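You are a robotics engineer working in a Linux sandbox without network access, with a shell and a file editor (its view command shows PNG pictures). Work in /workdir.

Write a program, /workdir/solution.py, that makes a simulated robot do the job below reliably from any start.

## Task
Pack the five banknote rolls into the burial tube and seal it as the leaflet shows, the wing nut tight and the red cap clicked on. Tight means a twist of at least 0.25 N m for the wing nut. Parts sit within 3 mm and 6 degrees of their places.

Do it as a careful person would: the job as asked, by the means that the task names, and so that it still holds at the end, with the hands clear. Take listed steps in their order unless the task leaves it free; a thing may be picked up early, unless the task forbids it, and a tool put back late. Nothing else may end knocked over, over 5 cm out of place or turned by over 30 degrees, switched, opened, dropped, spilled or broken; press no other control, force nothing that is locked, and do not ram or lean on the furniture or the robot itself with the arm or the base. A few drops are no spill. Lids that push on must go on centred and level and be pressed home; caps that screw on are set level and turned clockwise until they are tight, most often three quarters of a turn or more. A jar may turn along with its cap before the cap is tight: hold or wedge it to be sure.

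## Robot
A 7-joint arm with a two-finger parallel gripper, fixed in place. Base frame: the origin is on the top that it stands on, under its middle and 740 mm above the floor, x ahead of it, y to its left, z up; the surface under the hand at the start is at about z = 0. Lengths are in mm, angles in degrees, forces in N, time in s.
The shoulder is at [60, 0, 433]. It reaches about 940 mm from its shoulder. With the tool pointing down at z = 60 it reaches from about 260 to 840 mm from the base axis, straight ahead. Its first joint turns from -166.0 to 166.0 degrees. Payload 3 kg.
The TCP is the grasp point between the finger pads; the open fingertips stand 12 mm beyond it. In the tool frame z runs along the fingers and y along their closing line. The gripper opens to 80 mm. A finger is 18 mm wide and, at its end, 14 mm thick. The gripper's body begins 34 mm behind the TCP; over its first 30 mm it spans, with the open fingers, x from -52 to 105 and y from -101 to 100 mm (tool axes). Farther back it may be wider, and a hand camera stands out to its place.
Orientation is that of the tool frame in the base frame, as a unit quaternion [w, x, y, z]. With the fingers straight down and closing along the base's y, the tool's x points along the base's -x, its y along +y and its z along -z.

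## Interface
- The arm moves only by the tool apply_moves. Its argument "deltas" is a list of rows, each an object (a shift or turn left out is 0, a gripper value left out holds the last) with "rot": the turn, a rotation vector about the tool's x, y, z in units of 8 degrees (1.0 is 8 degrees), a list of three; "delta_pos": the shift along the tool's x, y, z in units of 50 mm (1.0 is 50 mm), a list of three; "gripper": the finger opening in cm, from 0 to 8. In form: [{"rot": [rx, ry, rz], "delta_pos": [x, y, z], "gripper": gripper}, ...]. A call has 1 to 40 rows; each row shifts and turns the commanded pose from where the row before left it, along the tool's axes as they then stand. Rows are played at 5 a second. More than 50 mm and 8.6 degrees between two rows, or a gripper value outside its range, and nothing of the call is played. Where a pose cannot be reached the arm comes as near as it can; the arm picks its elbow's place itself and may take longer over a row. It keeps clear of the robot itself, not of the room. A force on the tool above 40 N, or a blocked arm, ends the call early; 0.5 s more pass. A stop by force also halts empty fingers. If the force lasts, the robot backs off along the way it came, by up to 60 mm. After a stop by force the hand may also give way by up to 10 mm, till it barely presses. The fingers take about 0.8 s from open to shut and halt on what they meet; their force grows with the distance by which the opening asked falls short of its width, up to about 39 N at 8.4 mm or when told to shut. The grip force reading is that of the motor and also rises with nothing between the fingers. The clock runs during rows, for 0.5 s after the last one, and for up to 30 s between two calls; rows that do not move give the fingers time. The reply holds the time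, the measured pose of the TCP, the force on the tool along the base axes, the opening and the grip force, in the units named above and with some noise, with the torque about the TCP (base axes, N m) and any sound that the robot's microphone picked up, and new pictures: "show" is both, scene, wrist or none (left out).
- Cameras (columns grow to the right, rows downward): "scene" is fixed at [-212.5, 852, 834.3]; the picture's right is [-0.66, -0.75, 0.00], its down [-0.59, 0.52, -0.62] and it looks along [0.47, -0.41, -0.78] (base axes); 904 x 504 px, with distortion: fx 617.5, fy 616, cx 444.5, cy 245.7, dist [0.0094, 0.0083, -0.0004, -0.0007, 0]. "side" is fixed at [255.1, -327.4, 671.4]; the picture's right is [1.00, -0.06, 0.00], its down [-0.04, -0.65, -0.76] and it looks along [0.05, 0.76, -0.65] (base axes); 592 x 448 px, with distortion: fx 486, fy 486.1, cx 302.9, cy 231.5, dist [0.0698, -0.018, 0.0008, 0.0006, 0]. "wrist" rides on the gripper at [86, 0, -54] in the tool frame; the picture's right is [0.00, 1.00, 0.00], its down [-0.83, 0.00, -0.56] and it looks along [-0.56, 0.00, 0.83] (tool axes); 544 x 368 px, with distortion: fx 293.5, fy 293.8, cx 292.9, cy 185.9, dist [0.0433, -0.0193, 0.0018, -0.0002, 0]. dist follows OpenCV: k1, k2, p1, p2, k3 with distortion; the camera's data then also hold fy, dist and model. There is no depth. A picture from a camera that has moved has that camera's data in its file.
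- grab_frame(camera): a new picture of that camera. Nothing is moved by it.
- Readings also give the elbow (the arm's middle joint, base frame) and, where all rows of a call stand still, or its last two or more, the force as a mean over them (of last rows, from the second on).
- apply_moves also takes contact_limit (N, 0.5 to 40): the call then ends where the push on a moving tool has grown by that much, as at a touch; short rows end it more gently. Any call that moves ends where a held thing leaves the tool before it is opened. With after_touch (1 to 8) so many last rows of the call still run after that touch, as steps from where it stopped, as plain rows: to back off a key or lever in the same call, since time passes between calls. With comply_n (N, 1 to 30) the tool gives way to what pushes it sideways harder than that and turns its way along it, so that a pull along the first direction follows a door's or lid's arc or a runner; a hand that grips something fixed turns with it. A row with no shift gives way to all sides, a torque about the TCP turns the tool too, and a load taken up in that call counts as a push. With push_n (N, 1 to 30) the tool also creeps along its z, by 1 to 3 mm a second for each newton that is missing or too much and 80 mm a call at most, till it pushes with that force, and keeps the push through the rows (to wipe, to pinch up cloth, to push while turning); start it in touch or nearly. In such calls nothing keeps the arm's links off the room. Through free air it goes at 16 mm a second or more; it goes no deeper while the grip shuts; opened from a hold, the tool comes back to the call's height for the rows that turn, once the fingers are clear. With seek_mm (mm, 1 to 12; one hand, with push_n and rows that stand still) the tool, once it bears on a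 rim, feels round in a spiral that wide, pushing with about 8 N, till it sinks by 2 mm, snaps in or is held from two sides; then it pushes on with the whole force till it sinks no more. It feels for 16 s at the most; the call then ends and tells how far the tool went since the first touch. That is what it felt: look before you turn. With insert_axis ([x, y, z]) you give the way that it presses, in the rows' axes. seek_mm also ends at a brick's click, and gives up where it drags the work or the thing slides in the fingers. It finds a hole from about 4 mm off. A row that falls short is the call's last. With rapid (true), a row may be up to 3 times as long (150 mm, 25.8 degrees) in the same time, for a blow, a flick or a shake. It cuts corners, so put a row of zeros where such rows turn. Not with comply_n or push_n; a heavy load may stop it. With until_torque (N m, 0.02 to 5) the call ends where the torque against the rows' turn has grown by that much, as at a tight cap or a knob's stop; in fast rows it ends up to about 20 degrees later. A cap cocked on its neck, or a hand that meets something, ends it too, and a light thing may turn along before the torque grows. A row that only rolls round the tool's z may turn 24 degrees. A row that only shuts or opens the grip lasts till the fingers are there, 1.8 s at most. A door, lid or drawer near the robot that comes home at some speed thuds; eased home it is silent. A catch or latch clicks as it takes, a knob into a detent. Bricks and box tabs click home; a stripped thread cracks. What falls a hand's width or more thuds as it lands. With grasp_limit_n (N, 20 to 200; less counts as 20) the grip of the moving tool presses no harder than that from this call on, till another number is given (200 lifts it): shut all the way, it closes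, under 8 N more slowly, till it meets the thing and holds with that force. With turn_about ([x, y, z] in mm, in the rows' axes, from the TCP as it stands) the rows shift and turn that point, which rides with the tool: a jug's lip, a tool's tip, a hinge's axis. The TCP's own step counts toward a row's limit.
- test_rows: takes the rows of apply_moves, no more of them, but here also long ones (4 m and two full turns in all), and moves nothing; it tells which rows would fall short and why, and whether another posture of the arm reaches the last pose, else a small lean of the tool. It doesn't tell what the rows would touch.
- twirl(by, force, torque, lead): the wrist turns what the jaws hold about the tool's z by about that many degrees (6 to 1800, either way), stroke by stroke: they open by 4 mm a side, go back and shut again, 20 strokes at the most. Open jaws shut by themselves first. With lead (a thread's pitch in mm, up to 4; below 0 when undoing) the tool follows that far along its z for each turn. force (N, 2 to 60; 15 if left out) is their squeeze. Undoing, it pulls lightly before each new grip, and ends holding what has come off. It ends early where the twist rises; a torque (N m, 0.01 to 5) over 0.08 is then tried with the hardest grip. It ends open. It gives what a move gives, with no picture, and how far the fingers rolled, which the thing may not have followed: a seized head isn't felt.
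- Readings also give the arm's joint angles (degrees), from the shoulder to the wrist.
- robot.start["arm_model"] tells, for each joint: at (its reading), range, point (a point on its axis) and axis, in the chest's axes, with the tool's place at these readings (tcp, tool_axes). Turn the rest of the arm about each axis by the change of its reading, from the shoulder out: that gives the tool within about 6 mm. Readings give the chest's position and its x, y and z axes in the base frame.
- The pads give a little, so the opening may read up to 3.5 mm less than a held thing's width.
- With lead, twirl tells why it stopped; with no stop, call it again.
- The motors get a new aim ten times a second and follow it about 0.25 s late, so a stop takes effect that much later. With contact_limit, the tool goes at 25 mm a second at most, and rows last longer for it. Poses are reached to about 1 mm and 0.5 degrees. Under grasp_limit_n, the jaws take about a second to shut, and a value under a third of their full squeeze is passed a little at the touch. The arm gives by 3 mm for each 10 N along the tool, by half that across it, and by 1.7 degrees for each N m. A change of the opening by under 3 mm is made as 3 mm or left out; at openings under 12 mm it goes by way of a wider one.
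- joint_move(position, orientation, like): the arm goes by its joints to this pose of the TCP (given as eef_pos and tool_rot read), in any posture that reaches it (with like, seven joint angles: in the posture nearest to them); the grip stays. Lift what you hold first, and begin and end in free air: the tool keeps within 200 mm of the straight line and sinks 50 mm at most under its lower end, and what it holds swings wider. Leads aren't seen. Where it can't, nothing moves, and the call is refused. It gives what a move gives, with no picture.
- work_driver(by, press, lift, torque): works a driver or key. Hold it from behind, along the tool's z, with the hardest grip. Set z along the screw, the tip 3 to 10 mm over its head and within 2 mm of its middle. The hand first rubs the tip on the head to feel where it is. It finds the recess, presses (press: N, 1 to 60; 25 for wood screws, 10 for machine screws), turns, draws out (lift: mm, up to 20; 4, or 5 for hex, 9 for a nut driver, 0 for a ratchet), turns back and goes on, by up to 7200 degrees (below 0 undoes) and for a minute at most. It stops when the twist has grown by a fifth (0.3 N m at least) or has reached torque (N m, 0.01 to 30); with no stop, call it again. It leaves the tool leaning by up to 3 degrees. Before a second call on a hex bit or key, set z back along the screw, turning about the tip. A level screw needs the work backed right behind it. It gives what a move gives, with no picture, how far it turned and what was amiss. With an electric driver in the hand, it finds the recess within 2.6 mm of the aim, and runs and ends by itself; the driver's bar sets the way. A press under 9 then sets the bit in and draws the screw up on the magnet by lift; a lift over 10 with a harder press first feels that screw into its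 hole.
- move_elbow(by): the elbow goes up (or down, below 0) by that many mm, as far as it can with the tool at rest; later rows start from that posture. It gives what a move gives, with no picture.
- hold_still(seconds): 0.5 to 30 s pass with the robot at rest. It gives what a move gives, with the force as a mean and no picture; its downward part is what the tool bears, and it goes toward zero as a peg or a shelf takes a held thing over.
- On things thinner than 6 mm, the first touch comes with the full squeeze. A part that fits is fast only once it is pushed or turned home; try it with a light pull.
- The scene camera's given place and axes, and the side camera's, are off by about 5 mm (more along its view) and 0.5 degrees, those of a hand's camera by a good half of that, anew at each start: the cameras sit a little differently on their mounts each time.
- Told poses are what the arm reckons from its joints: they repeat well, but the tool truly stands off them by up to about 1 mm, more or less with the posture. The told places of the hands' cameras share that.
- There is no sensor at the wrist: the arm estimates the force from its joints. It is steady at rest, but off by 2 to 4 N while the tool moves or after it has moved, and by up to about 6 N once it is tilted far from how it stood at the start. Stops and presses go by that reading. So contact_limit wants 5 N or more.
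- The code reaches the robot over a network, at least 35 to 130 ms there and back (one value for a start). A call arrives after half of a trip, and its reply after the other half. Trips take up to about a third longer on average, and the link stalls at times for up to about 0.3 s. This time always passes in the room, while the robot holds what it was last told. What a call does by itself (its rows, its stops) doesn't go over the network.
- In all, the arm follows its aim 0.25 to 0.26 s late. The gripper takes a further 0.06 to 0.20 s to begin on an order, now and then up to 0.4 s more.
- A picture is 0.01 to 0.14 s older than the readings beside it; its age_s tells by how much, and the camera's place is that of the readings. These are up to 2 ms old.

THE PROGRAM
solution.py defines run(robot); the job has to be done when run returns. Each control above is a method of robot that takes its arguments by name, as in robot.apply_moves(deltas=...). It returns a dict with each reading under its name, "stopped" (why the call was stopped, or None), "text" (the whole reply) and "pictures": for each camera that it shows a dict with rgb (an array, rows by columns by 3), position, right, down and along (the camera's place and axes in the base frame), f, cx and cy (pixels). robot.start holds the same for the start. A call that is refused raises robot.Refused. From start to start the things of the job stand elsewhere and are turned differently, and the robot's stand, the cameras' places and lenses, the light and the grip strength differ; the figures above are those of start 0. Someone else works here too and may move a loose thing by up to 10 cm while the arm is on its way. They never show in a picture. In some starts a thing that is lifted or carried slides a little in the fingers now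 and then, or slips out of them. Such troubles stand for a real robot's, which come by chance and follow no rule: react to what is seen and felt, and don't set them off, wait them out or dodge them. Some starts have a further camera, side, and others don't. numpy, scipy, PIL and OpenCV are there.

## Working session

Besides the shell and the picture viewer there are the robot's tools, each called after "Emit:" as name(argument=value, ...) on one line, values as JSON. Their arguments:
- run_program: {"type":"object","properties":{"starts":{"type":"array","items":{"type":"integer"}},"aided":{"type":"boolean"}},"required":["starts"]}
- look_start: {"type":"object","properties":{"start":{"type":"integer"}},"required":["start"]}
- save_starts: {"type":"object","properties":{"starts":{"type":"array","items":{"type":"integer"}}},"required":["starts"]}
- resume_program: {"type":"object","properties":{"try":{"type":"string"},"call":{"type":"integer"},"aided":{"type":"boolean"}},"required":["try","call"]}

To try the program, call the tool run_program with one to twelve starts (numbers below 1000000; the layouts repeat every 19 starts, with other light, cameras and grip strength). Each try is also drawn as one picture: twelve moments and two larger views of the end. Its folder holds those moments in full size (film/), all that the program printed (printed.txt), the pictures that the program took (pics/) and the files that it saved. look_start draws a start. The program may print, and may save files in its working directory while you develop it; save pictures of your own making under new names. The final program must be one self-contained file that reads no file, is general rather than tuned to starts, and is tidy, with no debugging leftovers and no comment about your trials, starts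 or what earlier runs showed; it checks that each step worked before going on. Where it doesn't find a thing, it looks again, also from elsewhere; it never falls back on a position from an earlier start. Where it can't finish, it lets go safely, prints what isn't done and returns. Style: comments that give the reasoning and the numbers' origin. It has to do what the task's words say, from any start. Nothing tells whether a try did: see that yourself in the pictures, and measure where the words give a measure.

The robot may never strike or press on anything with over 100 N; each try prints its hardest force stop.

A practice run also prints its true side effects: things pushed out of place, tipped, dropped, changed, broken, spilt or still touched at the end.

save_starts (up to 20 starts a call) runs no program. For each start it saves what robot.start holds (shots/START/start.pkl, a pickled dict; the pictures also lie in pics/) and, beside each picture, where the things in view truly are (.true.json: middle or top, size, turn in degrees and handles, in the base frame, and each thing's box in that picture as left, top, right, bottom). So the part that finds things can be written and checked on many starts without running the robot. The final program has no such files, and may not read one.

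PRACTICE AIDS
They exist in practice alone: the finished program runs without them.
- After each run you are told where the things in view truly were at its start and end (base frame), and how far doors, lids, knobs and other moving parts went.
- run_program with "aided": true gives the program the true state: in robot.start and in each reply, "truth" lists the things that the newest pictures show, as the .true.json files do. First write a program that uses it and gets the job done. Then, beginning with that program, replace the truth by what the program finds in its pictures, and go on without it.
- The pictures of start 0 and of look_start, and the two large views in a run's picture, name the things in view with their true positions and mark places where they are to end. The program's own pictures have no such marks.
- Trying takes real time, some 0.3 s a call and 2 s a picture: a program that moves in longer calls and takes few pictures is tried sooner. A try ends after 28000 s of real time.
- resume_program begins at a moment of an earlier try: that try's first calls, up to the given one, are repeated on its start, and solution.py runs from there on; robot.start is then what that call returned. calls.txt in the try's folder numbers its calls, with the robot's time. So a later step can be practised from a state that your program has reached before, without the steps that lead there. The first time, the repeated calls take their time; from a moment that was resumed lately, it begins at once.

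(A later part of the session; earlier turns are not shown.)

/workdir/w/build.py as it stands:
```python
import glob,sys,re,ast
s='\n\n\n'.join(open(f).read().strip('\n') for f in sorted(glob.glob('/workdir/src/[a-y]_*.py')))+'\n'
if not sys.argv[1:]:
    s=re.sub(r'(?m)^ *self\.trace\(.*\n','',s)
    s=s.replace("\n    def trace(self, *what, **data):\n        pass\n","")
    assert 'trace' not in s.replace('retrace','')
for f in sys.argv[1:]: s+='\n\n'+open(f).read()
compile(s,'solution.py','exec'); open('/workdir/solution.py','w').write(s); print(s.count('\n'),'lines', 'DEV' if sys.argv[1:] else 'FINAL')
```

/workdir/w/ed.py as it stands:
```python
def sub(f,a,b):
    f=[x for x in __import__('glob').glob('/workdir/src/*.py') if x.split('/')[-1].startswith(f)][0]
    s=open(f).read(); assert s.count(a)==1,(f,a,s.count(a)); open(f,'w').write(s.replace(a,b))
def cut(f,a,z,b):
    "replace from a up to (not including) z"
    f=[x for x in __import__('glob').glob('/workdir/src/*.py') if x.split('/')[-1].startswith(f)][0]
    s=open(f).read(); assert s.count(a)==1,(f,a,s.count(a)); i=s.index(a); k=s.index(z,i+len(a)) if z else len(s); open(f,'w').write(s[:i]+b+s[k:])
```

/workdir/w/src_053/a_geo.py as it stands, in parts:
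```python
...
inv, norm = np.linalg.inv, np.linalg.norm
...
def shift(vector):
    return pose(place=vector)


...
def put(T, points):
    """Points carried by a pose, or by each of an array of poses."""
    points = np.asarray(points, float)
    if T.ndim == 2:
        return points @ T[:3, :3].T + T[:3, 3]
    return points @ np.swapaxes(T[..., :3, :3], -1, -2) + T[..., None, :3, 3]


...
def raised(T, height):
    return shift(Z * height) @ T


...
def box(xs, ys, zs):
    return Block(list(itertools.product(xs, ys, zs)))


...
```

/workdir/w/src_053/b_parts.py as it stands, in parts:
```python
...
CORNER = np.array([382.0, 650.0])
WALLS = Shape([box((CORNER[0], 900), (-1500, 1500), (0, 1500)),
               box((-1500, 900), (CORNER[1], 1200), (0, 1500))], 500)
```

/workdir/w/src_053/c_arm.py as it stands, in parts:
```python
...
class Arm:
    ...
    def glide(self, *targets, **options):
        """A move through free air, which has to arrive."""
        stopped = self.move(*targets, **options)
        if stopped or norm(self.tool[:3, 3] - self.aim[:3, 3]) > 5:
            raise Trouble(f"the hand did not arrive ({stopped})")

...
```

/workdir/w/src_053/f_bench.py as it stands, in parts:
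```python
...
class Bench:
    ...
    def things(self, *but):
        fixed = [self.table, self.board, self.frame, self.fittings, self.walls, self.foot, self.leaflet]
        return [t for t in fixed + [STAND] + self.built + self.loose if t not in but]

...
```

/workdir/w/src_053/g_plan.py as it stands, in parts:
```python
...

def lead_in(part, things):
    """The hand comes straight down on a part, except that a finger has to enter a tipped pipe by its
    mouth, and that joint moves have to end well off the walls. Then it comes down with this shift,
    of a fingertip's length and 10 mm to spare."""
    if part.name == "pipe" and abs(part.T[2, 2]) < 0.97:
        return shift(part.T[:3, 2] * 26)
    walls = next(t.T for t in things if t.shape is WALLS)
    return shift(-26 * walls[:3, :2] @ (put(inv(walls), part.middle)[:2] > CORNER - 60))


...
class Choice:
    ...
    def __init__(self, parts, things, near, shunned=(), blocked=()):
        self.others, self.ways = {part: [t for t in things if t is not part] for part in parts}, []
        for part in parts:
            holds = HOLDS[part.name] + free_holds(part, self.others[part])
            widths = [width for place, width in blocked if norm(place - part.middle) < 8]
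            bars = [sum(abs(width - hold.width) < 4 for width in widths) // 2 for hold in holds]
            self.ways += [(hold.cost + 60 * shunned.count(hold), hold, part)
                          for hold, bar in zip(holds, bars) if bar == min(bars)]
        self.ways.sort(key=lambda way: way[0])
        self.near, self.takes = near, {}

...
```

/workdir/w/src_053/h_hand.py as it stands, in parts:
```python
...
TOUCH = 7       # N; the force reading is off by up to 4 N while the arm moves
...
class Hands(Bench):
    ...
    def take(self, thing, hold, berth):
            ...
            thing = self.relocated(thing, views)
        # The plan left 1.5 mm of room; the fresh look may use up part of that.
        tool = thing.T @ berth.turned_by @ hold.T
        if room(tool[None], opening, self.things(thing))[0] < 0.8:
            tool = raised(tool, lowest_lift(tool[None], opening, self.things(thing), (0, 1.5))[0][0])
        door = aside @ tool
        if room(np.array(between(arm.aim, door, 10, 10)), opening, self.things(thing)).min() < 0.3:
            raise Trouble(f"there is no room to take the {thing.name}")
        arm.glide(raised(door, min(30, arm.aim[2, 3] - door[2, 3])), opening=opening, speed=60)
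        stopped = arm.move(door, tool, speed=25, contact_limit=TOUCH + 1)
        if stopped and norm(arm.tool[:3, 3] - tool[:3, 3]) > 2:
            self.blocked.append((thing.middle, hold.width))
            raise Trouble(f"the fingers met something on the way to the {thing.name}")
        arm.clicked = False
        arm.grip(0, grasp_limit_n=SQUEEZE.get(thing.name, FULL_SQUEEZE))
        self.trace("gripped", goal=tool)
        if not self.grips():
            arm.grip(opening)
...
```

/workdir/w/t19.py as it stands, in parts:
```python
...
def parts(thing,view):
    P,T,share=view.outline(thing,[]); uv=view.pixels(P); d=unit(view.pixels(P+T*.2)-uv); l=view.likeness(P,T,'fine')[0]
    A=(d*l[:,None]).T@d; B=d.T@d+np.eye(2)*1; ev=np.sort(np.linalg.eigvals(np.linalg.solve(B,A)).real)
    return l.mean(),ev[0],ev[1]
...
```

```bash
cd /workdir && cat src/f_bench.py; cat w/wall.py; cat w/lg.sh
```

```text
# ---------------------------------------------------------------------------------------------
# The bench: what is where, and the looks that keep this up to date

# Joint moves keep above this layer, so they clear even things that were moved unseen: with the
# route's margin it is as high as the pipe, the tallest loose thing.
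LOW_LAYER = Thing(Shape([box((-1500, 1500), (-1500, 1500), (-300, 102))], 500), np.eye(4))
TRAVEL_HEIGHT = 135.0

# The parts and their numbers, easiest to find first, so that each masks its edges for the harder ones.
KIT = {"pipe": 1, "lid": 1, "carrier": 1, "ring": 1, "puck": 1, "roll": 5, "cap": 1, "washer": 1, "nut": 1}

# The least merit of a find: between that of true finds (0.4 to 0.7, less for the nut and the thin
# ring) and that of the best chance match.
SURE = {"lid": 0.36, "washer": 0.32, "pipe": 0.39, "carrier": 0.3, "ring": 0.27, "nut": 0.27}


def sure(name):
    return SURE.get(name, 0.2)


class Bench:
    def __init__(self, robot):
        self.robot, self.arm = robot, Arm(robot)
        # What a step may end in: a failed check, a refused call, or a fit with nothing to go on.
        self.mishaps = (Trouble, robot.Refused, ValueError, cv2.error)
        self.mount = np.eye(4)
        self.camera = inv(self.arm.tool) @ View(robot.start["pictures"]["wrist"]).told
        self.loose, self.built, self.fallen = [], [], set()     # the last by name
        self.held = self.hold = None        # the thing in the hand, posed in the tool frame, and how
        self.blocked = []       # where something kept the fingers off a part, and the part's width there

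    def lay_out(self, board):
        self.board, self.table = Thing(BOARD, board), Thing(TABLE, np.eye(4))
        self.frame, self.fittings, self.walls = (Thing(s, board) for s in (FRAME, FITTINGS, WALLS))
        self.foot = Thing(FOOT, board @ shift(FOOT_PLACE))
        self.leaflet = Thing(LEAFLET, board @ shift(LEAFLET_PLACE))
        self.heading = heading_of(board[:, 0])

    def things(self, *but):
        fixed = [self.table, self.board, self.frame, self.fittings, self.walls, self.foot, self.leaflet]
        return [t for t in fixed + [STAND] + self.built + self.loose if t not in but]

    def screens(self, *but):
        """What may hide a part from the camera."""
        load = [self.held.moved(self.arm.tool)] if self.held else []
        return self.things(self.table, self.board, self.frame, self.walls, *but) + load

    def level(self, place):
        return BOARD_TOP if (np.abs(put(inv(self.board.T), place)[:2]) < BOARD_HALF).all() else 0.0

    def body(self):
        """Points all over the hand and its load, in the tool frame."""
        return np.concatenate([hand_points(self.arm.width)[::3]] + ([self.held.skin] if self.held else []))

    def suspect(self, thing, T):
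        """Count a thing as loose and in doubt, at this pose."""
        self.loose = [t for t in self.loose if t is not thing] + [Thing(thing.shape, T, doubt=True)]
        return self.loose[-1]

    # -- Looking

    def travel(self, q):
        self.arm.travel(q, self.things() + [LOW_LAYER], self.body())

    def look(self, **options):
        """A picture from the hand at rest, without the fingers."""
        self.arm.move(rest=1, loaded=True, show="wrist", **options)
        view = View(self.arm.reply["pictures"]["wrist"], self.mount)
        view.clear = view.without([put(self.arm.tool, block.corners) for block in fingers(self.arm.width)], 2)
        return view

    def look_at(self, target, distance, facing=None, period=360, lean=34):
        """A picture from that far off a point, or else from farther, heading near facing and leaning
        near lean (34 looks straight down) as far as the arm can."""
        things, screens = self.things() + [LOW_LAYER], [STAND, TRUNK, self.leaflet]
        points, options = self.body(), []
        for heading, slant in itertools.product(range(0, 360, 15), (0, 12, 24, 40)):
            T = stance(heading, lean - slant)
            eye = T @ self.camera
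            T = shift(target - eye[:3, 2] * distance - eye[:3, 3]) @ T
            T = raised(T, max(0, TRAVEL_HEIGHT - put(T, points)[:, 2].min()))
            cost = slant + (0 if facing is None else 0.8 * abs(wrap(heading - facing, period)))
            cost += 60 * hidden(target[None] + 10 * Z, (T @ self.camera)[:3, 3], screens)[0]
            options.append((cost + 0.05 * norm(twist(self.arm.tool, T)), T))
        best = (np.inf, None)
        for cost, T in sorted(options, key=lambda o: o[0]):
            if cost < best[0] and gap(put(T, points), things + [TRUNK]) > 25:
                found = best_posture([T], things, self.arm.q)
                if found and cost + found[0] < best[0]:
                    best = cost + found[0], found[1][-1]
        if best[1] is None and distance < 400:
            return self.look_at(target, 1.4 * distance, facing, period, lean)
        if best[1] is None:
            raise Trouble("no place to look from")
        self.travel(best[1])
        return self.look()

    def sweep(self, x=0.0, facing=0.0, end=380):
        """Pictures from above all along the board, each overlapping half of the last."""
        ys = np.arange(-end, end + 1, 190) * (-1 if put(inv(self.board.T), self.arm.tool[:3, 3])[1] > 0 else 1)
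        views = []
        for y in ys:
            try:
                views.append(self.look_at(put(self.board.T, [x, y, 0]), 420, self.heading + facing, 180))
            except Trouble as trouble:
                print(f"One place was not looked at: {trouble}.")
        return views

    def survey(self):
        """Find the board, calibrate the hand camera on it, and find the leaflet and the parts."""
        views = [View(picture) for picture in self.robot.start["pictures"].values()]
        for bearing in (0, -50, 50, -100, 100, None):
            board = rough_board(views)
            if board is not None:
                break
            if bearing is None:
                raise Trouble("the green board is nowhere to be seen")
            self.lay_out(shift([5000, 0, 0]))       # nothing is known: only the stand is in the way
            views.append(self.look_at(SHOULDER * [1, 1, 0] + spin(2, bearing) @ X * 380, 520))
        for least in (0.33, 0.3, 0.25):     # a true fit of the foot has a likeness of 0.4 to 0.6
            self.lay_out(board)
            views = self.sweep()
            board = rough_board(views)
            if board is None:
                break
            steps, yaws = np.arange(-21, 22, 3), np.arange(-3, 3.1, 0.75)
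            board = best_motion(Thing(BOARD, board), slides(board, steps, steps, yaws), views, [])[1].T
            self.lay_out(board)
            self.find_leaflet(views)
            # Views from three sides tell the camera's own offset from the board's.
            views += [self.look_at(self.foot.middle - 40 * Z, 290, self.heading + side, lean=22)
                      for side in (-90, 0, 90)]
            self.mount, board, miss = calibrate(views, board, [STAND])
            self.lay_out(board)
            self.trace("calibrated", miss=miss, foot=str([round(evidence(self.foot, [view], [STAND])[0], 2) for view in views[-3:]]))
            if miss < 0.5 and all(evidence(self.foot, [view], [STAND])[0] > least for view in views[-3:]):
                self.find_leaflet(views)
                self.foot = fit(self.foot, views[-3:], [], [0.6, 0.6, 0, 0, 0, 0], (2, 1.5))
                self.stock(views)
                return
        raise Trouble("the board and the foot could not be made out")

    def find_leaflet(self, views):
        """The leaflet stands behind the board, but not always at its middle."""
        motions = slides(self.leaflet.T, range(-12, 40, 4), range(-110, 111, 4), range(-8, 9, 2))
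        self.leaflet = fit(best_motion(self.leaflet, motions, views, [])[1], views, [], [5, 5, 0, 0, 0, 2])

    # -- Finding

    def search(self, name, views, near=None, but=()):
        """Candidates (merit, thing) for a part that is not among the known ones, best first."""
        # A thing may have been moved by 10 cm, and one that fell may have rolled farther.
        half = 280 if name in self.fallen else 150
        region = Region(self.board.T, 340, 760) if near is None else Region(shift(near * [1, 1, 0]), half, half)
        found = [candidate for fallen in {False, name in self.fallen}
                 for candidate in self.candidates(SHAPES[name], views, region, self.screens(*but), fallen)]
        return sorted(found, key=lambda f: -f[0])

    def decoys(self, shape, others, fallen):
        """Sets of points on the known things that could pass for a part in a picture."""
        if fallen and shape.tint:       # its colour gives it away even on top of other things
            return [t.skin for t in others if t.shape in (shape, LEAFLET)]
        marks = [joined(s.creases(20))[0] for s in FITTINGS.solids + FRAME.solids if fallen or shape.name in STEEL]
        marks += [line_points(a, b, 20)[0] for a, b in rectangle(147, 347, BOARD_TOP) if fallen]
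        return ([t.skin for t in others if t not in (self.fittings, STAND)]
                + [put(self.board.T, points) for points in marks])

    def candidates(self, shape, views, region, others, fallen):
        """The best fit at each clue to a part that rests in an ordinary way, or as a fall left it."""
        masks = [view.without(self.decoys(shape, others, fallen), 3) for view in views]
        places = clues(shape, views, masks, region, (14, 6) if shape.name == "ring" else (8, 0), fallen)
        for place in places + [region.T[:3, 3]] * fallen:       # it may lean on a thing that is masked
            # Only a fall takes a part more than 22 cm past the board's end, where other things lie.
            astray = abs(put(inv(self.board.T), place)[1]) > 570 and shape.name not in self.fallen
            if not astray and gap(place[None] + 20 * Z, [self.walls]) > 0:
                ways = (self.landings if fallen else self.restings)(shape.name, place)
                fits = [self.settled(merit, thing, views, others)
                        for merit, thing in poses_near(shape, place, ways, views, others, fallen)
                        if self.possible(thing, others)]
                yield from sorted(fits, key=lambda f: -f[0])[:1]

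    def possible(self, thing, others):
        """Whether a find keeps out of the known things, which a falling part may have shifted a little."""
        solid = [t for t in others if t is not self.fittings or thing.name in STEEL]
        return gap(thing.middle[None], solid) > 5 and gap(thing.skin, solid) > (-8 if self.fallen else -4)

    def restings(self, name, place):
        """The ways (attitude, level) in which a part can rest about here. At the board's edge it
        may be on either side, and washer and nut may be propped on it by 15 to 35 degrees."""
        local = put(inv(self.board.T), place)[:2]
        beyond, flat = np.abs(local) - BOARD_HALF, ATTITUDES.get(name, UPRIGHT)
        levels = [BOARD_TOP] * bool(beyond.max() < 14) + [0.0] * bool(beyond.max() > -14)
        ways = [(R, level + 3 * (name == "ring")) for level in levels for R in flat]
        if name in STEEL and -14 < beyond.max() < 25:
            sides = self.heading + np.array([90 - 90 * np.sign(local[0]), 90 * np.sign(local[1])])
            ways += [(tipped(tilt, outward) @ R, 0.0) for outward in sides[beyond > -14]
                     for tilt in (18, 30) for R in flat if R[2, 2] > 0.99]
            if name == "nut":       # on the rim of its hub and the corner of one wing
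                ways += [(R, 0.0) for R in turned([tipped(32, 0)], 12)]
        return ways

    def landings(self, name, place):
        """The ways in which a fall can leave a part about here. A roll may also lie on the cups."""
        levels = [self.level(place) + 4]
        if name == "roll" and norm((place - self.foot.middle)[:2]) < 90:
            levels.append(BOARD_TOP + SEATS["carrier"] + CUP_RIM - 4)
        return list(itertools.product(tumbles(name), levels))

    def settled(self, merit, thing, views, others):
        """A find that is nearly flat, made to rest on the table, the board or the rails if it fits
        about as well there: that is surer than the pictures' idea of its height and tilt. One that
        is tilted counts for less unless it touches what would hold it so."""
        tilt, up = tilt_of(thing.T), thing.T[:3, 2]
        rest = min((0, 90, 180, LYING.get(thing.name, 0)), key=lambda angle: abs(angle - tilt))
        fallen = thing.name in self.fallen
        props = [self.table, self.board] + ([self.frame] + others if fallen else [])
        afloat = sorted(abs(gap(thing.skin, [prop])) for prop in props)[0 if tilt > 100 else 1]
        propped = merit * np.clip(1.15 - 0.1 * afloat, 0.7, 1)
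        if abs(tilt - rest) > (22 if thing.name in ("cap", "roll") else 9):
            return propped, thing
        flat = thing.moved(about(thing.middle, swing(up, tipped(rest, heading_of(up)) @ Z)))
        if rest == LYING["nut"]:        # on both wing tips
            wings, level = flat.T[:3, 0], unit(np.cross(Z, up))
            flat = flat.moved(about(thing.middle, swing(wings, level * np.sign(wings @ level))))
        ray = thing.middle - min((view.eye for view in views), key=lambda eye: norm(eye - thing.middle))
        rests = []
        for level in (0, BOARD_TOP) + (RAIL_TOP,) * (thing.name == "ring"):
            rested = flat.moved(shift(ray / ray[2] * (level - flat.skin[:, 2].min())))
            rested = fit(rested, views, others, [2, 2, 0, 0, 0, 4], (3, 2, 1.5))
            off_board = (np.abs(put(inv(self.board.T), rested.middle)[:2]) - BOARD_HALF).max()
            borne = {0: True, BOARD_TOP: off_board < 3, RAIL_TOP: gap(rested.skin, [self.fittings]) < 1}
            if borne[level] and gap(rested.skin, [self.board, self.fittings]) > -2:
                rests.append((merit_of(rested, views, others), rested))
        return max([(max(0.75 * merit, 0.92 * propped * fallen), thing)] + rests, key=lambda r: r[0])

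    def stock(self, views):
        """Take stock of the loose parts."""
        for name, count in KIT.items():
            for _ in range(min(count, 3)):
                for merit, thing in self.search(name, views) if count else ():
                    # The small parts are only guesses for now; they get a close look in their turn.
                    least = sure(name) * (0.5 if name in SMALL else 1)
                    apart = gap(thing.skin, self.loose) > -4 and gap(thing.middle[None], self.loose) > 5
                    if count and merit > least and apart:
                        self.loose.append(Thing(thing.shape, thing.T, name in SMALL or tilt_of(thing.T) > 5))
                        count -= 1

    def review(self, view, *but):
        """Someone may have moved a thing: look nearby for those that this picture should show
        and does not."""
        for thing in [t for t in self.loose if t not in but]:
            others = self.screens(thing)
            in_sight = evidence(thing, [view], others)[1] > 0.75
            if in_sight and merit_of(thing, [view], others) < 0.5 * sure(thing.name):
                merit, found = (self.search(thing.name, [view], thing.middle, [thing]) or [(0, None)])[0]
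                if merit > sure(thing.name):
                    self.suspect(thing, found.T)

PLAIN=[[563.5, -631.9, 918.3], [47.2, -749.9, 642.0]]
# practice-only harness: sends rolls to the walls and to the neighbouring table
def shove(b,rng):
    a=b.arm; B=b.board.T; S=SHAPES['roll']
    for _ in range(30):
        kind=rng.choice(['side','back','far'],p=[.45,.35,.2])
        p,h={'side':([rng.uniform(-230,250),510],90),'back':([250,rng.uniform(370,500)],0),'far':([rng.uniform(-190,60),-520],-90)}[kind]
        h+=b.heading+rng.uniform(-20,20); d=spin(2,h)@X; p=put(B,[*p,0.])*[1,1,0]
        if norm(p+130*d-SHOULDER)>900: continue
        goals=[Goal(resting(S,tipped(90,h+s),p),fall=(0,8)) for s in (90,-90)]
        parts=b.find('roll'); plan=Choice(parts,b.things(),a.q).transfer(goals); ways=[]
        for lean,turned_ in ((0,0),(0,180),(20,180),(-20,0),(35,180)):
            T=pinch(p-38*d+Z*15,lean,h+turned_); f=best_posture([shift(55*d)@T,T,raised(T,160)],b.things(),a.q)
            if f and room(np.array([T,shift(55*d)@T]),20,b.things()).min()>2: ways.append((f[0],f[1][-1],T))
        if plan and ways: break
    else: raise Trouble('no shove')
    b.take(*plan[:3]); r=b.deliver(plan[3]); _,q,T=min(ways,key=lambda w:w[0])
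    b.travel(q); a.glide(T,opening=20); v=rng.uniform(130,245); a.move(shift(55*d)@T,speed=v); a.glide(raised(a.aim,160))
    print(f'SHOVE {kind} v{v:.0f} #{b.robot.n}'); return r
def run(robot):
    if min(norm(np.array(PLAIN)-robot.start['pictures']['scene']['position'],axis=1))<.2: return _run(Count(robot))
    b=Job(Count(robot)); rng=np.random.default_rng(int(abs(robot.start['pictures']['scene']['position'][0]*1000)))
    b.survey()
    for step in b.steps()[:3]: b.persist(*step[1:])
    find=b.find
    for k in range(4):
        b.find=find
        try: r=shove(b,rng)
        except Trouble as e:
            print('harness:',e); b.back_off(); b.persist('roll',partial(b.add,'roll')); continue
        rest=[t for t in b.loose if t.name=='roll']
        for t in rest: t.was,t.doubt=t.doubt,None
        def only(name):
            for t in rest: t.doubt=None
            out=find(name)
            for t in rest: t.doubt=t.was
            return out
        b.find=only; b.fallen.add('roll'); b.suspect(r,r.T); save(b,'shoved')
        def work(attempt):
            if attempt>3: raise KeyboardInterrupt
            return b.add('roll',attempt)
        try: b.persist('roll',work); print('RECOVERED')
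        except KeyboardInterrupt:
            save(b,'gave up'); print('GAVE UP',[t['centre'] for t in b.robot.truth if t['name'].endswith(' roll')]); break
    b.withdraw()
for d in "$@"; do echo "=== $d"; grep -vE " (stack|cups) " /workdir/runs/$d/log.txt | sed -E 's/ r\[[^]]*\]//; s/ F\[[^]]*\]//; s/ +/ /g' | cut -c1-130; done
```

```bash
cd /workdir && cat w/dev.py; cat w/lint.py; ls | head -30; ls tries 2>/dev/null | tail -20
```

```text
import pickle, os, time
np.set_printoptions(precision=1, suppress=True, linewidth=200)
JM=0
def LOG(*a):
    with open('log.txt','a') as f: f.write(' '.join(map(str,a))+'\n')
_print=print
def print(*a): LOG(*a); _print(*a)
class Count:
    def __init__(s, r, n=0): s.r=r; s.n=n; s.start=r.start; s.Refused=r.Refused; s.truth=r.start.get('truth') or []
    def __getattr__(s, k):
        f=getattr(s.r,k)
        def g(**a):
            try: o=f(**a)
            except s.Refused as e: LOG(f'   #{s.n}+ REFUSED {k}',str(e)[:300],np.array(a.get('like',0)),np.array(a.get('position',0))); raise
            s.n+=1
            if k=='joint_move' and (np.abs(np.array(o['joint angles'])-a['like']).max()>30 or os.environ.get('JM') or JM): LOG(f'   #{s.n} JM asked',np.array(a['like']),'got',np.array(o['joint angles']))
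            t=[l for l in o['text'].split('\n') if any(w in l.lower() for w in('sound','heard','thud','click','crack'))]
            if t: print(f'   #{s.n} SOUND',t)
            if o.get('stopped'): LOG(f'   #{s.n} STOP {k}:',o['stopped'][:170])
            if o.get('truth'): s.truth=o['truth']
            return o
        return g
def _draw(view,things,others,zoom,label,size=300):
    im=(255*(view.rgb[:,:,::-1]/255.)**.75).astype(np.uint8)
    u=view.pixels(zoom.skin).clip(0,view.size); m=(u.min(0)+u.max(0))/2; s=size/2/((u.max(0)-u.min(0)).max()/2+12); o=size/2-s*m
    im=cv2.warpAffine(im,np.array([[s,0,o[0]],[0,s,o[1]]]),(size,size),flags=cv2.INTER_CUBIC)
    for t in things:
        for p in view.pixels(view.outline(t,[x for x in things if x is not t]+others)[0])*s+o: cv2.circle(im,(int(p[0]*16),int(p[1]*16)),10,(0,255,255) if t.shape.tint in('red','orange') else (0,0,255),-1,cv2.LINE_AA,4)
    cv2.putText(im,label,(3,14),0,.45,(255,255,0),1); return im
def LEAN(h): return round(float(np.degrees(np.arctan2(h.T[2,0],-h.T[2,2]))))
def _trace(self,what,thing=None,found=None,views=None,group=None,goal=None,hold=None,**d):
    if hold: d['lean']=LEAN(hold); d['w']=float(hold.width)
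    a=self.arm; n=self.robot.n; s=f"#{n} {a.reply['clock']:.0f}s {what}"
    if found is not None:
        s+=f" {found.name} d{found.middle-thing.middle} r{thing.T[:3,:3]@twist(thing.T,found.T)}"
        TT=[t for t in self.robot.truth if t['name'].split()[-1]==found.name]
        if TT: t=min(TT,key=lambda t:norm(t['centre']-found.middle)); s+=f" E{found.middle-t['centre']} t{tilt_of(found.T):.0f}/{t['tilt']}"
        cv2.imwrite(f'v{n:03d}_{what.replace(" ","")}.png',_draw(views[-1],group or [found],[],found,f'{n} {what} {found.name}'))
        v=views[-1]; pickle.dump(dict(rgb=v.rgb.astype(np.uint8),T=v.T,told=v.told,focal=v.focal,centre=v.centre,dist=v.dist,clear=v.clear,tool=a.tool,width=a.width,name=found.name,thing=thing.T,found=found.T),open(f'p{n:03d}_{what.replace(" ","")}.pkl','wb'))
    else:
        s+=f" p{a.tool[:3,3]} w{a.width} g{a.reply['grasp_force']} F{np.array(a.reply['force'])}"
        if goal is not None: s+=f" off{a.tool[:3,3]-goal[:3,3]}"
    LOG(s,' '.join(f'{k}={round(v,2) if isinstance(v,float) else v}' for k,v in d.items() if v is not None and k!='stopped'))
Hands.trace=_trace
_persist=Job.persist
def _p(self,name,work): _persist(self,name,work); save(self,name)
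Job.persist=_p
_run=run
def run(robot): _run(Count(robot))
def save(b,tag):
    st=dict(n=b.robot.n,mount=b.mount,camera=b.camera,board=b.board.T,foot=b.foot.T,leaflet=b.leaflet.T,loose=[(t.name,t.T,t.doubt) for t in b.loose],built=[(t.name,t.T,False) for t in b.built],held=b.held and (b.held.name,b.held.T),aim=b.arm.aim)
    pickle.dump(st,open(f'state{b.robot.n:03d}.pkl','wb')); LOG(f'== {tag} at call {b.robot.n}')
def restore(cls,robot,st):
    b=cls.__new__(cls); b.robot=Count(robot,st['n']); b.arm=Arm(b.robot); A=np.array
    b.mount,b.camera=A(st['mount']),A(st['camera']); b.lay_out(A(st['board'])); b.foot=Thing(FOOT,A(st['foot'])); b.leaflet=Thing(LEAFLET,A(st['leaflet']))
    b.mishaps=(Trouble,robot.Refused); b.hold=None; b.fallen=set(); b.blocked=[]; b.loose,b.built=([Thing(SHAPES[x[0]],A(x[1]),*x[2:]) for x in st[k]] for k in('loose','built')); b.held=st['held'] and Thing(SHAPES[st['held'][0]],A(st['held'][1])); b.arm.aim=A(st['aim'])
    return b
import ast,builtins,collections,re
s=open('/workdir/solution.py').read(); t=ast.parse(s)
names=collections.Counter(re.findall(r'[A-Za-z_]\w*',re.sub(r'#.*','',s)))
for n in ast.walk(t):
    if isinstance(n,(ast.FunctionDef,ast.ClassDef)) and names[n.name]<2 and not n.name.startswith('__'): print('unused def',n.name)
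    if isinstance(n,ast.FunctionDef):
        st={x.id for x in ast.walk(n) if isinstance(x,ast.Name) and isinstance(x.ctx,ast.Store)}|{a.arg for a in n.args.args}
        ld={x.id for x in ast.walk(n) if isinstance(x,ast.Name) and isinstance(x.ctx,ast.Load)}
        u=[x for x in st-ld if not x.startswith('_') and x!='self']
        if u: print('unused local',n.name,u)
for n in t.body:
    if isinstance(n,ast.Assign):
        for x in ast.walk(n):
            if isinstance(x,ast.Name) and isinstance(x.ctx,ast.Store) and names[x.id]<2: print('unused const',x.id)
for a in set(re.findall(r'self\.(\w+)',s)):
    if len(re.findall(r'\.'+a+r'\b',s))<2 and not re.search(r'def '+a+r'\b',s): print('attr once',a)
pics
runs
shots
solution.py
src
start0
w
```

```bash
cd /workdir && ls runs | tail -30; bash w/lg.sh 053_start165 | tail -50; grep -l "did not arrive" runs/04[5-9]*/printed.txt runs/05*/printed.txt | xargs grep -c "did not arrive"
```

```text
048_start159
048_start160
048_start161
049_start151
050_start151
051_start162
051_start163
051_start164
051_start165
051_start166
051_start167
051_start168
051_start169
051_start170
051_start171
051_start172
051_start173
052_start169
053_start165
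053_start170
053_start238
053_start239
053_start240
053_start241
053_start242
053_start244
053_start245
053_start246
053_start248
053_start249
#266 524s lowered p[ 348.7 -201.2 208.5] w28.9 g38.5 off[ 1.1 -1. 33.7] lift=0.0
 #267 STOP apply_moves: stopped in row 2: it sank and bears again, or is held from two sides; the commanded pose is now the measur
#267 530s felt p[ 349.3 -201.2 172. ] w28.9 g39.1 off[ 1.7 -1. -2.8] text=stopped in row 2: it sank and bears again, or is held fr
#268 531s lowered p[ 349.3 -201.1 172.2] w28.9 g38.9 off[ 0. 0.1 -2.6] lift=0.0
#271 535s placed washer d[-0.3 0.6 0.8] E[ 0.9 -0.2 -0.3] t0/0 merit=0.6 sights=0.86 free=0.6 dz=0.63 tilt=1.95
== washer at call 271
#273 538s examined nut d[ 0.6 -0.1 0. ] E[ 1.3 -0.1 -0.3] t0/0 merit=0.55
#276 547s examined nut d[ 0.1 -0. -0. ] E[ 0.8 0. -0.3] t0/0 merit=0.56
#276 547s plan nut p[ 310.2 -500.9 147.3] w80.2 g0.1 take=8.83 leave=26.73 lean=0 w=18.0
#278 564s relocated nut d[0.1 0.4 0. ] E[ 0.9 0.4 -0.3] t0/0 merit=0.49 sights=1.0
#280 565s relocated nut d[ 0.1 -0.2 0. ] E[ 1. 0.2 -0.3] t0/0 merit=0.49 sights=1.0
#283 570s gripped p[ 295.1 -528.1 21.5] w17.9 g38.5 off[ 0.1 -0.3 -0.2] 
#286 574s in hand nut d[-0.7 0.3 1. ] E[0.6 0.5 1.1] t1/0 merit=0.47
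#288 577s in hand nut d[-0.2 -0.1 0.4] E[-0.6 0.7 0.7] t0/1 merit=0.45
 #290 STOP apply_moves: stopped in row 12: the force on the tool changed by as much as was asked; the commanded pose now lies on t
#290 581s lowered p[ 348.5 -199.5 186. ] w17.9 g39.0 off[-0.2 -0. 0.7] lift=0.0
#293 584s placed nut d[-0.7 0.9 1.7] E[0.5 0.1 1.2] t1/0 merit=0.41 sights=0.82 free=0.42 dz=2.26 tilt=1.42
== nut at call 293
#295 589s nut nut d[ 0.1 -0.2 8.2] E[ 0.6 -0.9 1.3] t0/0 merit=0.4
 #359 STOP apply_moves: stopped in row 23: the torque grew by the amount asked; the commanded pose is now the measured one
#363 746s pulled p[ 347.5 -199.2 179.9] w24.3 g0.0 twists=[-0.06, -0.03, -0.06, -0.01]
 #364 STOP apply_moves: stopped in row 3: the torque grew by the amount asked; the commanded pose is now the measured one
#368 752s pulled p[ 347.5 -199.1 179.9] w23.9 g12.1 twists=[0.61, 0.71, 0.58, 0.78]
The nut resists with 0.67 N m.
#371 755s nut nut d[0.4 0.2 0.2] E[1. 0.7 0.9] t0/0 merit=0.33
== nut at call 371
#373 760s examined cap d[-0.3 0. 0. ] E[ 0.4 0.2 -0.6] t90/90 merit=0.61
#373 760s ends cap d[0. 0. 0.] E[ 0.4 0.2 -0.6] t90/90 clear=1.0
#375 763s examined cap d[-0.3 0. 0. ] E[ 0.4 0.2 -0.6] t90/90 merit=0.61
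#375 763s ends cap d[0. 0. 0.] E[ 0.4 0.2 -0.6] t90/90 clear=2.5
#375 763s plan cap p[ 287.2 -572.6 147.2] w80.2 g0.0 take=19.36 leave=27.5 lean=-75 w=14.8
#377 769s relocated cap d[-0.1 0. 0. ] E[ 0.3 0.2 -0.6] t90/90 merit=0.56 sights=1.0
#379 771s relocated cap d[-0.1 -0. 0. ] E[ 0.2 0.2 -0.6] t90/90 merit=0.58 sights=1.0
#382 776s gripped p[ 266.7 -593.7 15.1] w14.4 g21.8 off[-0. -0.1 0.2] 
#386 787s in hand cap d[-1.4 0.6 1.7] E[-1.6 0.7 2.1] t2/0 merit=0.49
#388 789s in hand cap d[-0. 0.3 -0.2] E[-1. 0.3 1.7] t0/1 merit=0.34
 #390 STOP apply_moves: stopped in row 9: the force on the tool changed by as much as was asked; the commanded pose now lies on th
#390 793s lowered p[ 353.8 -205.6 195.6] w14.4 g21.4 off[-0.3 0.5 1.8] lift=0.0
#393 796s placed cap d[-1.1 0.4 1.4] E[-0.8 0.6 0.2] t0/0 merit=0.63 sights=0.79 free=0.66 dz=0.22 tilt=0.94
== cap at call 393
 #398 STOP apply_moves: stopped in row 9: the force on the tool changed by as much as was asked; the commanded pose now lies on th
#398 808s touched p[ 348.2 -200.9 221.6] w0.0 g0.1 off[ 0.3 -0.1 0.7] 
 #399 SOUND ['heard: snap']
 #399 STOP apply_moves: stopped in row 11: the force on the tool changed by as much as was asked; the commanded pose now lies on t
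#399 810s pressed p[ 348.2 -200.7 220.4] w0.0 g0.2 text=stopped in row 11: the force on the tool changed by as much as was asked; 
#399 810s cap p[ 348.2 -200.7 220.4] w0.0 g0.2 off[ 0.3 0.1 -0.5] clicked=True
The cap has clicked.
#401 813s placed cap d[ 0. -0.8 0.8] E[ 0.3 -0.6 0.6] t0/0 merit=0.7 sights=1.0 free=0.71 dz=0.4 tilt=1.86
== cap at call 401
The tube is packed and sealed.
runs/045_start214/printed.txt:2
runs/047_start146/printed.txt:3
runs/047_start148/printed.txt:1
runs/047_start149/printed.txt:2
runs/048_start150/printed.txt:1
runs/048_start155/printed.txt:1
runs/048_start156/printed.txt:1
runs/051_start163/printed.txt:2
runs/051_start165/printed.txt:5
runs/051_start168/printed.txt:1
runs/051_start173/printed.txt:3
runs/053_start238/printed.txt:2
runs/053_start239/printed.txt:1
runs/053_start240/printed.txt:4
runs/053_start241/printed.txt:2
runs/053_start248/printed.txt:4
```

```bash
cd /workdir && for r in 047_start146 047_start148 047_start149 048_start150 048_start155 048_start156 051_start163 051_start165 051_start168; do echo "== $r"; grep -n "arrive" runs/$r/printed.txt | cut -c1-170; done; cat runs/051_start165/printed.txt | cut -c1-200; tail -80 runs/051_start165/calls.txt | cut -c1-200
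```

```text
== 047_start146
1:Trouble with the roll: the hand did not arrive (stopped in row 7: the held thing left the tool; the commanded pose is now the measured one).
2:Trouble with the roll: the hand did not arrive (stopped in row 6: the held thing left the tool; the commanded pose is now the measured one).
3:Trouble with the roll: the hand did not arrive (stopped in row 8: the held thing left the tool; the commanded pose is now the measured one).
== 047_start148
1:Trouble with the ring: the hand did not arrive (stopped in row 5: the held thing left the tool; the commanded pose is now the measured one).
== 047_start149
1:Trouble with the roll: the hand did not arrive (stopped in row 7: the held thing left the tool; the commanded pose is now the measured one).
2:Trouble with the pipe: the hand did not arrive (stopped in row 7: the held thing left the tool; the commanded pose is now the measured one).
== 048_start150
1:Trouble with the roll: the hand did not arrive (stopped in row 7: the held thing left the tool; the commanded pose is now the measured one).
== 048_start155
3:Trouble with the washer: the hand did not arrive (stopped in row 7: the held thing left the tool; the commanded pose is now the measured one).
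== 048_start156
1:Trouble with the nut: the hand did not arrive (stopped in row 8: the held thing left the tool; the commanded pose is now the measured one).
== 051_start163
1:Trouble with the ring: the hand did not arrive (stopped in row 6: the held thing left the tool; the commanded pose is now the measured one).
2:Trouble with the carrier: the hand did not arrive (stopped in row 6: the held thing left the tool; the commanded pose is now the measured one).
== 051_start165
1:Trouble with the roll: the hand did not arrive (stopped in row 6: the held thing left the tool; the commanded pose is now the measured one).
2:Trouble with the roll: the hand did not arrive (stopped in row 8: the held thing left the tool; the commanded pose is now the measured one).
3:Trouble with the nut: the hand did not arrive (stopped in row 7: the held thing left the tool; the commanded pose is now the measured one).
6:Trouble with the cap: the hand did not arrive (None).
8:Trouble with the cap: the hand did not arrive (None).
== 051_start168
1:Trouble with the roll: the hand did not arrive (stopped in row 7: the held thing left the tool; the commanded pose is now the measured one).
Trouble with the roll: the hand did not arrive (stopped in row 6: the held thing left the tool; the commanded pose is now the measured one).
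Trouble with the roll: the hand did not arrive (stopped in row 8: the held thing left the tool; the commanded pose is now the measured one).
Trouble with the nut: the hand did not arrive (stopped in row 7: the held thing left the tool; the commanded pose is now the measured one).
The nut resists with 0.77 N m.
Trouble with the cap: the arm was stopped on its way (the held thing left the tool; the commanded pose is now the measured one).
Trouble with the cap: the hand did not arrive (None).
Trouble with the cap: there is no room to take the cap.
Trouble with the cap: the hand did not arrive (None).
The cap has clicked.
The tube is packed and sealed.
499 1159.6 s joint_move
500 1161.0 s apply_moves
501 1162.4 s apply_moves
502 1163.3 s apply_moves
503 1164.5 s apply_moves
504 1166.3 s joint_move
505 1167.0 s apply_moves
506 1169.4 s joint_move
507 1172.1 s joint_move
508 1172.9 s apply_moves
509 1178.9 s joint_move
510 1179.8 s joint_move
511 1180.5 s apply_moves
512 1181.7 s apply_moves
513 1182.5 s apply_moves
514 1183.5 s apply_moves
515 1185.0 s apply_moves
516 1186.5 s joint_move
517 1187.2 s apply_moves
518 1189.5 s joint_move
519 1192.3 s joint_move
520 1193.1 s apply_moves
521 1199.2 s joint_move
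522 1200.0 s joint_move
523 1200.8 s apply_moves
524 1202.0 s apply_moves
525 1202.9 s apply_moves
526 1204.2 s apply_moves
527 1206.0 s joint_move
528 1206.7 s apply_moves
529 1209.0 s joint_move
530 1211.8 s joint_move
531 1212.6 s apply_moves
532 1223.6 s joint_move
533 1224.3 s apply_moves
534 1225.5 s apply_moves
535 1226.2 s apply_moves
536 1227.5 s apply_moves
537 1229.4 s apply_moves
538 1230.8 s apply_moves
539 1232.9 s apply_moves
540 1237.3 s joint_move
541 1238.0 s apply_moves
542 1240.0 s apply_moves
543 1242.0 s apply_moves
544 1243.4 s apply_moves
545 1245.0 s apply_moves
546 1249.1 s joint_move
547 1249.8 s apply_moves
548 1252.6 s joint_move
549 1253.4 s apply_moves
550 1260.1 s joint_move
551 1261.5 s apply_moves
552 1262.5 s apply_moves
553 1263.2 s apply_moves
554 1264.5 s apply_moves
555 1266.5 s apply_moves
556 1267.8 s apply_moves
557 1269.8 s apply_moves
558 1273.3 s joint_move
559 1274.5 s joint_move
560 1275.2 s apply_moves
561 1276.5 s apply_moves
562 1277.2 s apply_moves
563 1278.3 s apply_moves
564 1280.4 s apply_moves
565 1281.4 s apply_moves
566 1282.5 s apply_moves
567 1283.9 s apply_moves
568 1285.4 s joint_move
569 1287.2 s joint_move
570 1288.9 s joint_move
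571 1289.6 s apply_moves
572 1293.2 s apply_moves
573 1294.4 s apply_moves
574 1296.9 s apply_moves
575 1299.6 s apply_moves
576 1301.1 s apply_moves
577 1302.7 s apply_moves
578 1304.5 s apply_moves
```

```bash
cd /workdir/w && cat > e23.py <<'EOF'
from ed import *
sub('b_','''               box((-1500, 900), (CORNER[1], 1200), (0, 1500))], 500)
''','''               box((-1500, 900), (CORNER[1], 1200), (0, 1500))], 500)
NEIGHBOUR = -570.0      # from 22 cm past the board's other end on, things stand that have no model
''')
sub('g_','''def lead_in(part, things):''','''def board_frame(things):
    return next(t.T for t in things if t.shape is WALLS)


def strayed(part, things):
    """Whether a part has got among the neighbour's things."""
    return put(inv(board_frame(things)), part.middle)[1] < NEIGHBOUR


def lead_in(part, things):''')
sub('g_','''    walls = next(t.T for t in things if t.shape is WALLS)
    return shift(-26 * walls[:3, :2] @ (put(inv(walls), part.middle)[:2] > CORNER - 60))''','''    board = board_frame(things)
    return shift(-26 * board[:3, :2] @ (put(inv(board), part.middle)[:2] > CORNER - 60))''')
sub('g_','''            widths = [width''','''            if strayed(part, things):       # leaning by under 18 degrees keeps palm and camera high
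                holds = [hold for hold in holds if (part.T @ hold.T)[2, 2] < -0.95]
            widths = [width''')
sub('h_','''        arm.glide(raised(door, min(30, arm.aim[2, 3] - door[2, 3])), opening=opening, speed=60)
''','''        wary = {"contact_limit": TOUCH + 1} if strayed(thing, self.things()) else {}
        arm.glide(raised(door, min(30, arm.aim[2, 3] - door[2, 3])), opening=opening, speed=60, **wary)
''')
EOF
python3 e23.py && cd .. && python3 w/build.py && python3 w/lint.py; bash w/lg.sh 053_start239 | tail -40; bash w/lg.sh 053_start240 | tail -40
```

```text
2393 lines FINAL
unused local limbs ['pitch', 'eye']
#198 457s ends roll d[0. 0. 0.] E[ 0.3 -0.3 -0. ] t90/90 clear=4.733096122741699
#200 470s examined roll d[0. 0. 0.] E[-1.1 -0.5 -0.1] t90/90 merit=0.12
#202 488s examined roll d[0. 0. 0.] E[ 0.5 -0.3 -0. ] t90/90 merit=0.31
#202 488s ends roll d[0. 0. 0.] E[ 0.5 -0.3 -0. ] t90/90 clear=4.609673976898193
#204 501s examined roll d[0. 0. 0.] E[-1.1 -0.7 -0.1] t90/90 merit=0.11
#224 577s examined roll d[0. 0. 0.] E[ 0.7 -0.4 -0.1] t90/90 merit=0.49
#224 577s ends roll d[0. 0. 0.] E[ 0.7 -0.4 -0.1] t90/90 clear=3.362015962600708
#226 594s examined roll d[0. 0. 0.] E[ 0.7 -0.4 -0.1] t90/90 merit=0.52
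#226 594s ends roll d[0. 0. 0.] E[ 0.7 -0.4 -0.1] t90/90 clear=3.592083215713501
#226 594s plan roll p[ 288.3 -662.4 147.2] w20.0 g0.1 take=14.84 leave=40.48 lean=77 w=24.0
#228 628s relocated roll d[-0.7 0.2 0. ] E[ 0. -0.2 -0.1] t90/90 merit=0.13 sights=1.0
Trouble with the roll: the roll is not where it was.
#232 633s examined roll d[-0.3 0.1 0. ] E[ 0.4 -0.4 -0.1] t90/90 merit=0.47
#232 633s ends roll d[0. 0. 0.] E[ 0.4 -0.4 -0.1] t90/90 clear=0.9348595142364502
#234 652s examined roll d[-0.2 0. 0. ] E[ 0.5 -0.4 -0. ] t90/90 merit=0.48
#234 652s ends roll d[0. 0. 0.] E[ 0.5 -0.4 -0. ] t90/90 clear=1.1339040994644165
#234 652s plan roll p[ 287.8 -662.3 147.4] w79.6 g0.0 take=14.8 leave=41.2 lean=77 w=24.0
#236 686s relocated roll d[-0.6 0.1 0. ] E[-0. -0.3 -0. ] t90/90 merit=0.13 sights=1.0
Trouble with the roll: the roll is not where it was.
#240 690s examined roll d[-0.1 -0.1 -0. ] E[ 0.4 -0.5 -0. ] t90/90 merit=0.47
#240 690s ends roll d[0. 0. 0.] E[ 0.4 -0.5 -0. ] t90/90 clear=0.7760263681411743
#242 706s examined roll d[-0. -0.1 -0. ] E[ 0.5 -0.5 -0. ] t90/90 merit=0.48
#242 706s ends roll d[0. 0. 0.] E[ 0.5 -0.5 -0. ] t90/90 clear=0.8056848049163818
#244 736s examined roll d[ 0.1 -0.1 -0. ] E[ 0.7 -0.5 -0.1] t90/90 merit=0.48
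#244 736s ends roll d[0. 0. 0.] E[ 0.7 -0.5 -0.1] t90/90 clear=0.8172188997268677
#244 736s plan roll p[ 287.6 -662.7 147.1] w79.6 g0.0 take=14.88 leave=40.39 lean=77 w=24.0
#246 769s relocated roll d[-0.4 0.4 0. ] E[ 0.3 -0.1 -0.1] t90/90 merit=0.12 sights=1.0
Trouble with the roll: the roll is not where it was.
#250 774s examined roll d[-0. 0.1 -0. ] E[ 0.6 -0.4 -0.1] t90/90 merit=0.46
#250 774s ends roll d[0. 0. 0.] E[ 0.6 -0.4 -0.1] t90/90 clear=0.7599461078643799
#252 791s examined roll d[-0. 0.2 0. ] E[ 0.6 -0.3 -0. ] t90/90 merit=0.49
#252 791s ends roll d[0. 0. 0.] E[ 0.6 -0.3 -0. ] t90/90 clear=0.9836183786392212
#254 818s examined roll d[-0. 0.2 0. ] E[ 0.6 -0.3 -0. ] t90/90 merit=0.5
#254 818s ends roll d[0. 0. 0.] E[ 0.6 -0.3 -0. ] t90/90 clear=1.2221341133117676
#254 818s plan roll p[ 288.4 -662.4 147.6] w79.6 g0.1 take=14.8 leave=41.15 lean=77 w=24.0
#256 852s relocated roll d[-0.8 0.1 0. ] E[-0.1 -0.2 -0. ] t90/90 merit=0.14 sights=1.0
 #257 STOP apply_moves: stopped in row 2: the force on the tool passed its limit at 52 N (the readings are from after the stop); t
Trouble with the roll: the hand did not arrive (stopped in row 2: the force on the tool passed its limit at 52 N (the readings are
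== gave up at call 259
GAVE UP [[405.0, 346.0, 41.0], [277.0, 340.0, 41.0], [296.0, -692.0, 12.0], [512.0, 259.0, 12.0], [319.0, -20.0, 83.0]]
#319 759s relocated roll d[0.1 0. 0. ] E[-0.1 1. -0.4] t0/0 merit=0.39 sights=0.83
#322 764s gripped p[345.1 322.8 63. ] w23.1 g25.2 off[ 0. 0. -0.2] 
#327 775s in hand roll d[0.6 0.1 0.4] E[1.5 0.3 0.8] t89/90 merit=0.47
 #329 STOP apply_moves: stopped in row 11: the force on the tool changed by as much as was asked; the commanded pose now lies on t
#329 780s lowered p[ 360.1 -527.3 17. ] w23.1 g24.3 off[ 0.2 -0.1 0.7] lift=0.0
SHOVE far v191 #335
== shoved at call 335
#337 791s examined roll d[-42. -78. 31.] E[-3.9 23.6 31. ] t35/90 merit=0.19
#339 799s examined roll d[ -36.8 -101.2 0. ] E[ 1.3 0.4 -0. ] t90/90 merit=0.4
#339 799s ends roll d[0. 0. 0.] E[ 1.3 0.4 -0. ] t90/90 clear=4.800102233886719
#339 799s plan roll p[ 269.9 -582.5 167.1] w20.4 g0.0 take=32.37 leave=59.52 lean=-60 w=24.0
#341 822s relocated roll d[-0.1 -0. 0. ] E[ 1.2 0.4 -0. ] t90/90 merit=0.4 sights=1.0
#343 824s relocated roll d[0.1 0.4 0. ] E[ 1.4 0.7 -0. ] t90/90 merit=0.44 sights=1.0
Trouble with the roll: the hand did not arrive (None).
#348 830s examined roll d[ 0. -0.3 -0.1] E[ 1.4 0.5 -0.1] t90/90 merit=0.45
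#348 830s ends roll d[0. 0. 0.] E[ 1.4 0.5 -0.1] t90/90 clear=3.8970794677734375
#350 843s examined roll d[ 0.1 -0.4 -0.1] E[ 1.4 0.4 -0.1] t90/90 merit=0.45
#350 843s ends roll d[0. 0. 0.] E[ 1.4 0.4 -0.1] t90/90 clear=10.75900936126709
#350 843s plan roll p[ 310.1 -590.4 147.2] w37.0 g0.1 take=34.41 leave=36.14 lean=-60 w=24.0
#353 874s relocated roll d[-0.3 0.1 0. ] E[ 1.2 0.5 -0.1] t90/90 merit=0.39 sights=1.0
#355 876s relocated roll d[0.1 0. 0. ] E[ 1.3 0.5 -0.1] t90/90 merit=0.45 sights=1.0
Trouble with the roll: the hand did not arrive (None).
#360 882s examined roll d[-0.3 -0. 0. ] E[ 1. 0.5 -0. ] t90/90 merit=0.41
#360 882s ends roll d[0. 0. 0.] E[ 1. 0.5 -0. ] t90/90 clear=3.916006088256836
#362 896s examined roll d[-0.1 -0.1 0. ] E[ 1.2 0.4 -0. ] t90/90 merit=0.43
#362 896s ends roll d[0. 0. 0.] E[ 1.2 0.4 -0. ] t90/90 clear=10.625581741333008
#362 896s plan roll p[ 309.3 -590.4 147.1] w37.0 g0.1 take=33.56 leave=60.53 lean=-60 w=24.0
#365 925s relocated roll d[-0.2 0.1 0. ] E[ 1.1 0.5 -0. ] t90/90 merit=0.41 sights=1.0
#367 927s relocated roll d[0.1 0.1 0. ] E[ 1.2 0.6 -0. ] t90/90 merit=0.46 sights=1.0
Trouble with the roll: the hand did not arrive (None).
#372 933s examined roll d[ 0.3 -0.2 -0. ] E[ 1.5 0.4 -0.1] t90/90 merit=0.43
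#372 933s ends roll d[0. 0. 0.] E[ 1.5 0.4 -0.1] t90/90 clear=4.234460830688477
#374 947s examined roll d[ 0.2 -0.2 -0. ] E[ 1.4 0.4 -0.1] t90/90 merit=0.43
#374 947s ends roll d[0. 0. 0.] E[ 1.4 0.4 -0.1] t90/90 clear=10.782620429992676
#374 947s plan roll p[ 309.8 -590.7 147.4] w37.0 g0.0 take=34.31 leave=35.71 lean=-60 w=24.0
#377 974s relocated roll d[-0.2 0.1 0. ] E[ 1.2 0.5 -0.1] t90/90 merit=0.41 sights=1.0
#379 976s relocated roll d[0.2 0. 0. ] E[ 1.4 0.6 -0.1] t90/90 merit=0.45 sights=1.0
Trouble with the roll: the hand did not arrive (None).
== gave up at call 382
GAVE UP [[359.0, 33.0, 83.0], [320.0, 20.0, 83.0], [301.0, -621.0, 12.0], [319.0, -21.0, 83.0], [440.0, 342.0, 41.0]]
```

```bash
cd /workdir/w && cat > e24.py <<'EOF'
from ed import *
sub('b_','NEIGHBOUR = -570.0      # from 22 cm past the board\'s other end on, things stand that have no model','NEIGHBOUR = 570.0       # this far the other way, 22 cm past the board, begin things that have no model')
sub('g_','[1] < NEIGHBOUR','[1] < -NEIGHBOUR')
sub('f_','''            # Only a fall takes a part more than 22 cm past the board's end, where other things lie.
            astray = abs(put(inv(self.board.T), place)[1]) > 570 and''','''            # Only a fall takes a part as far as the neighbour's things, some of which look like parts.
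            astray = abs(put(inv(self.board.T), place)[1]) > NEIGHBOUR and''')
EOF
python3 e24.py && cd .. && python3 w/build.py && python3 w/lint.py; awk 'length>120' solution.py | head; python3 w/build.py w/dev.py w/wall.py
```

```text
2393 lines FINAL
unused local limbs ['eye', 'pitch']
2524 lines DEV
```

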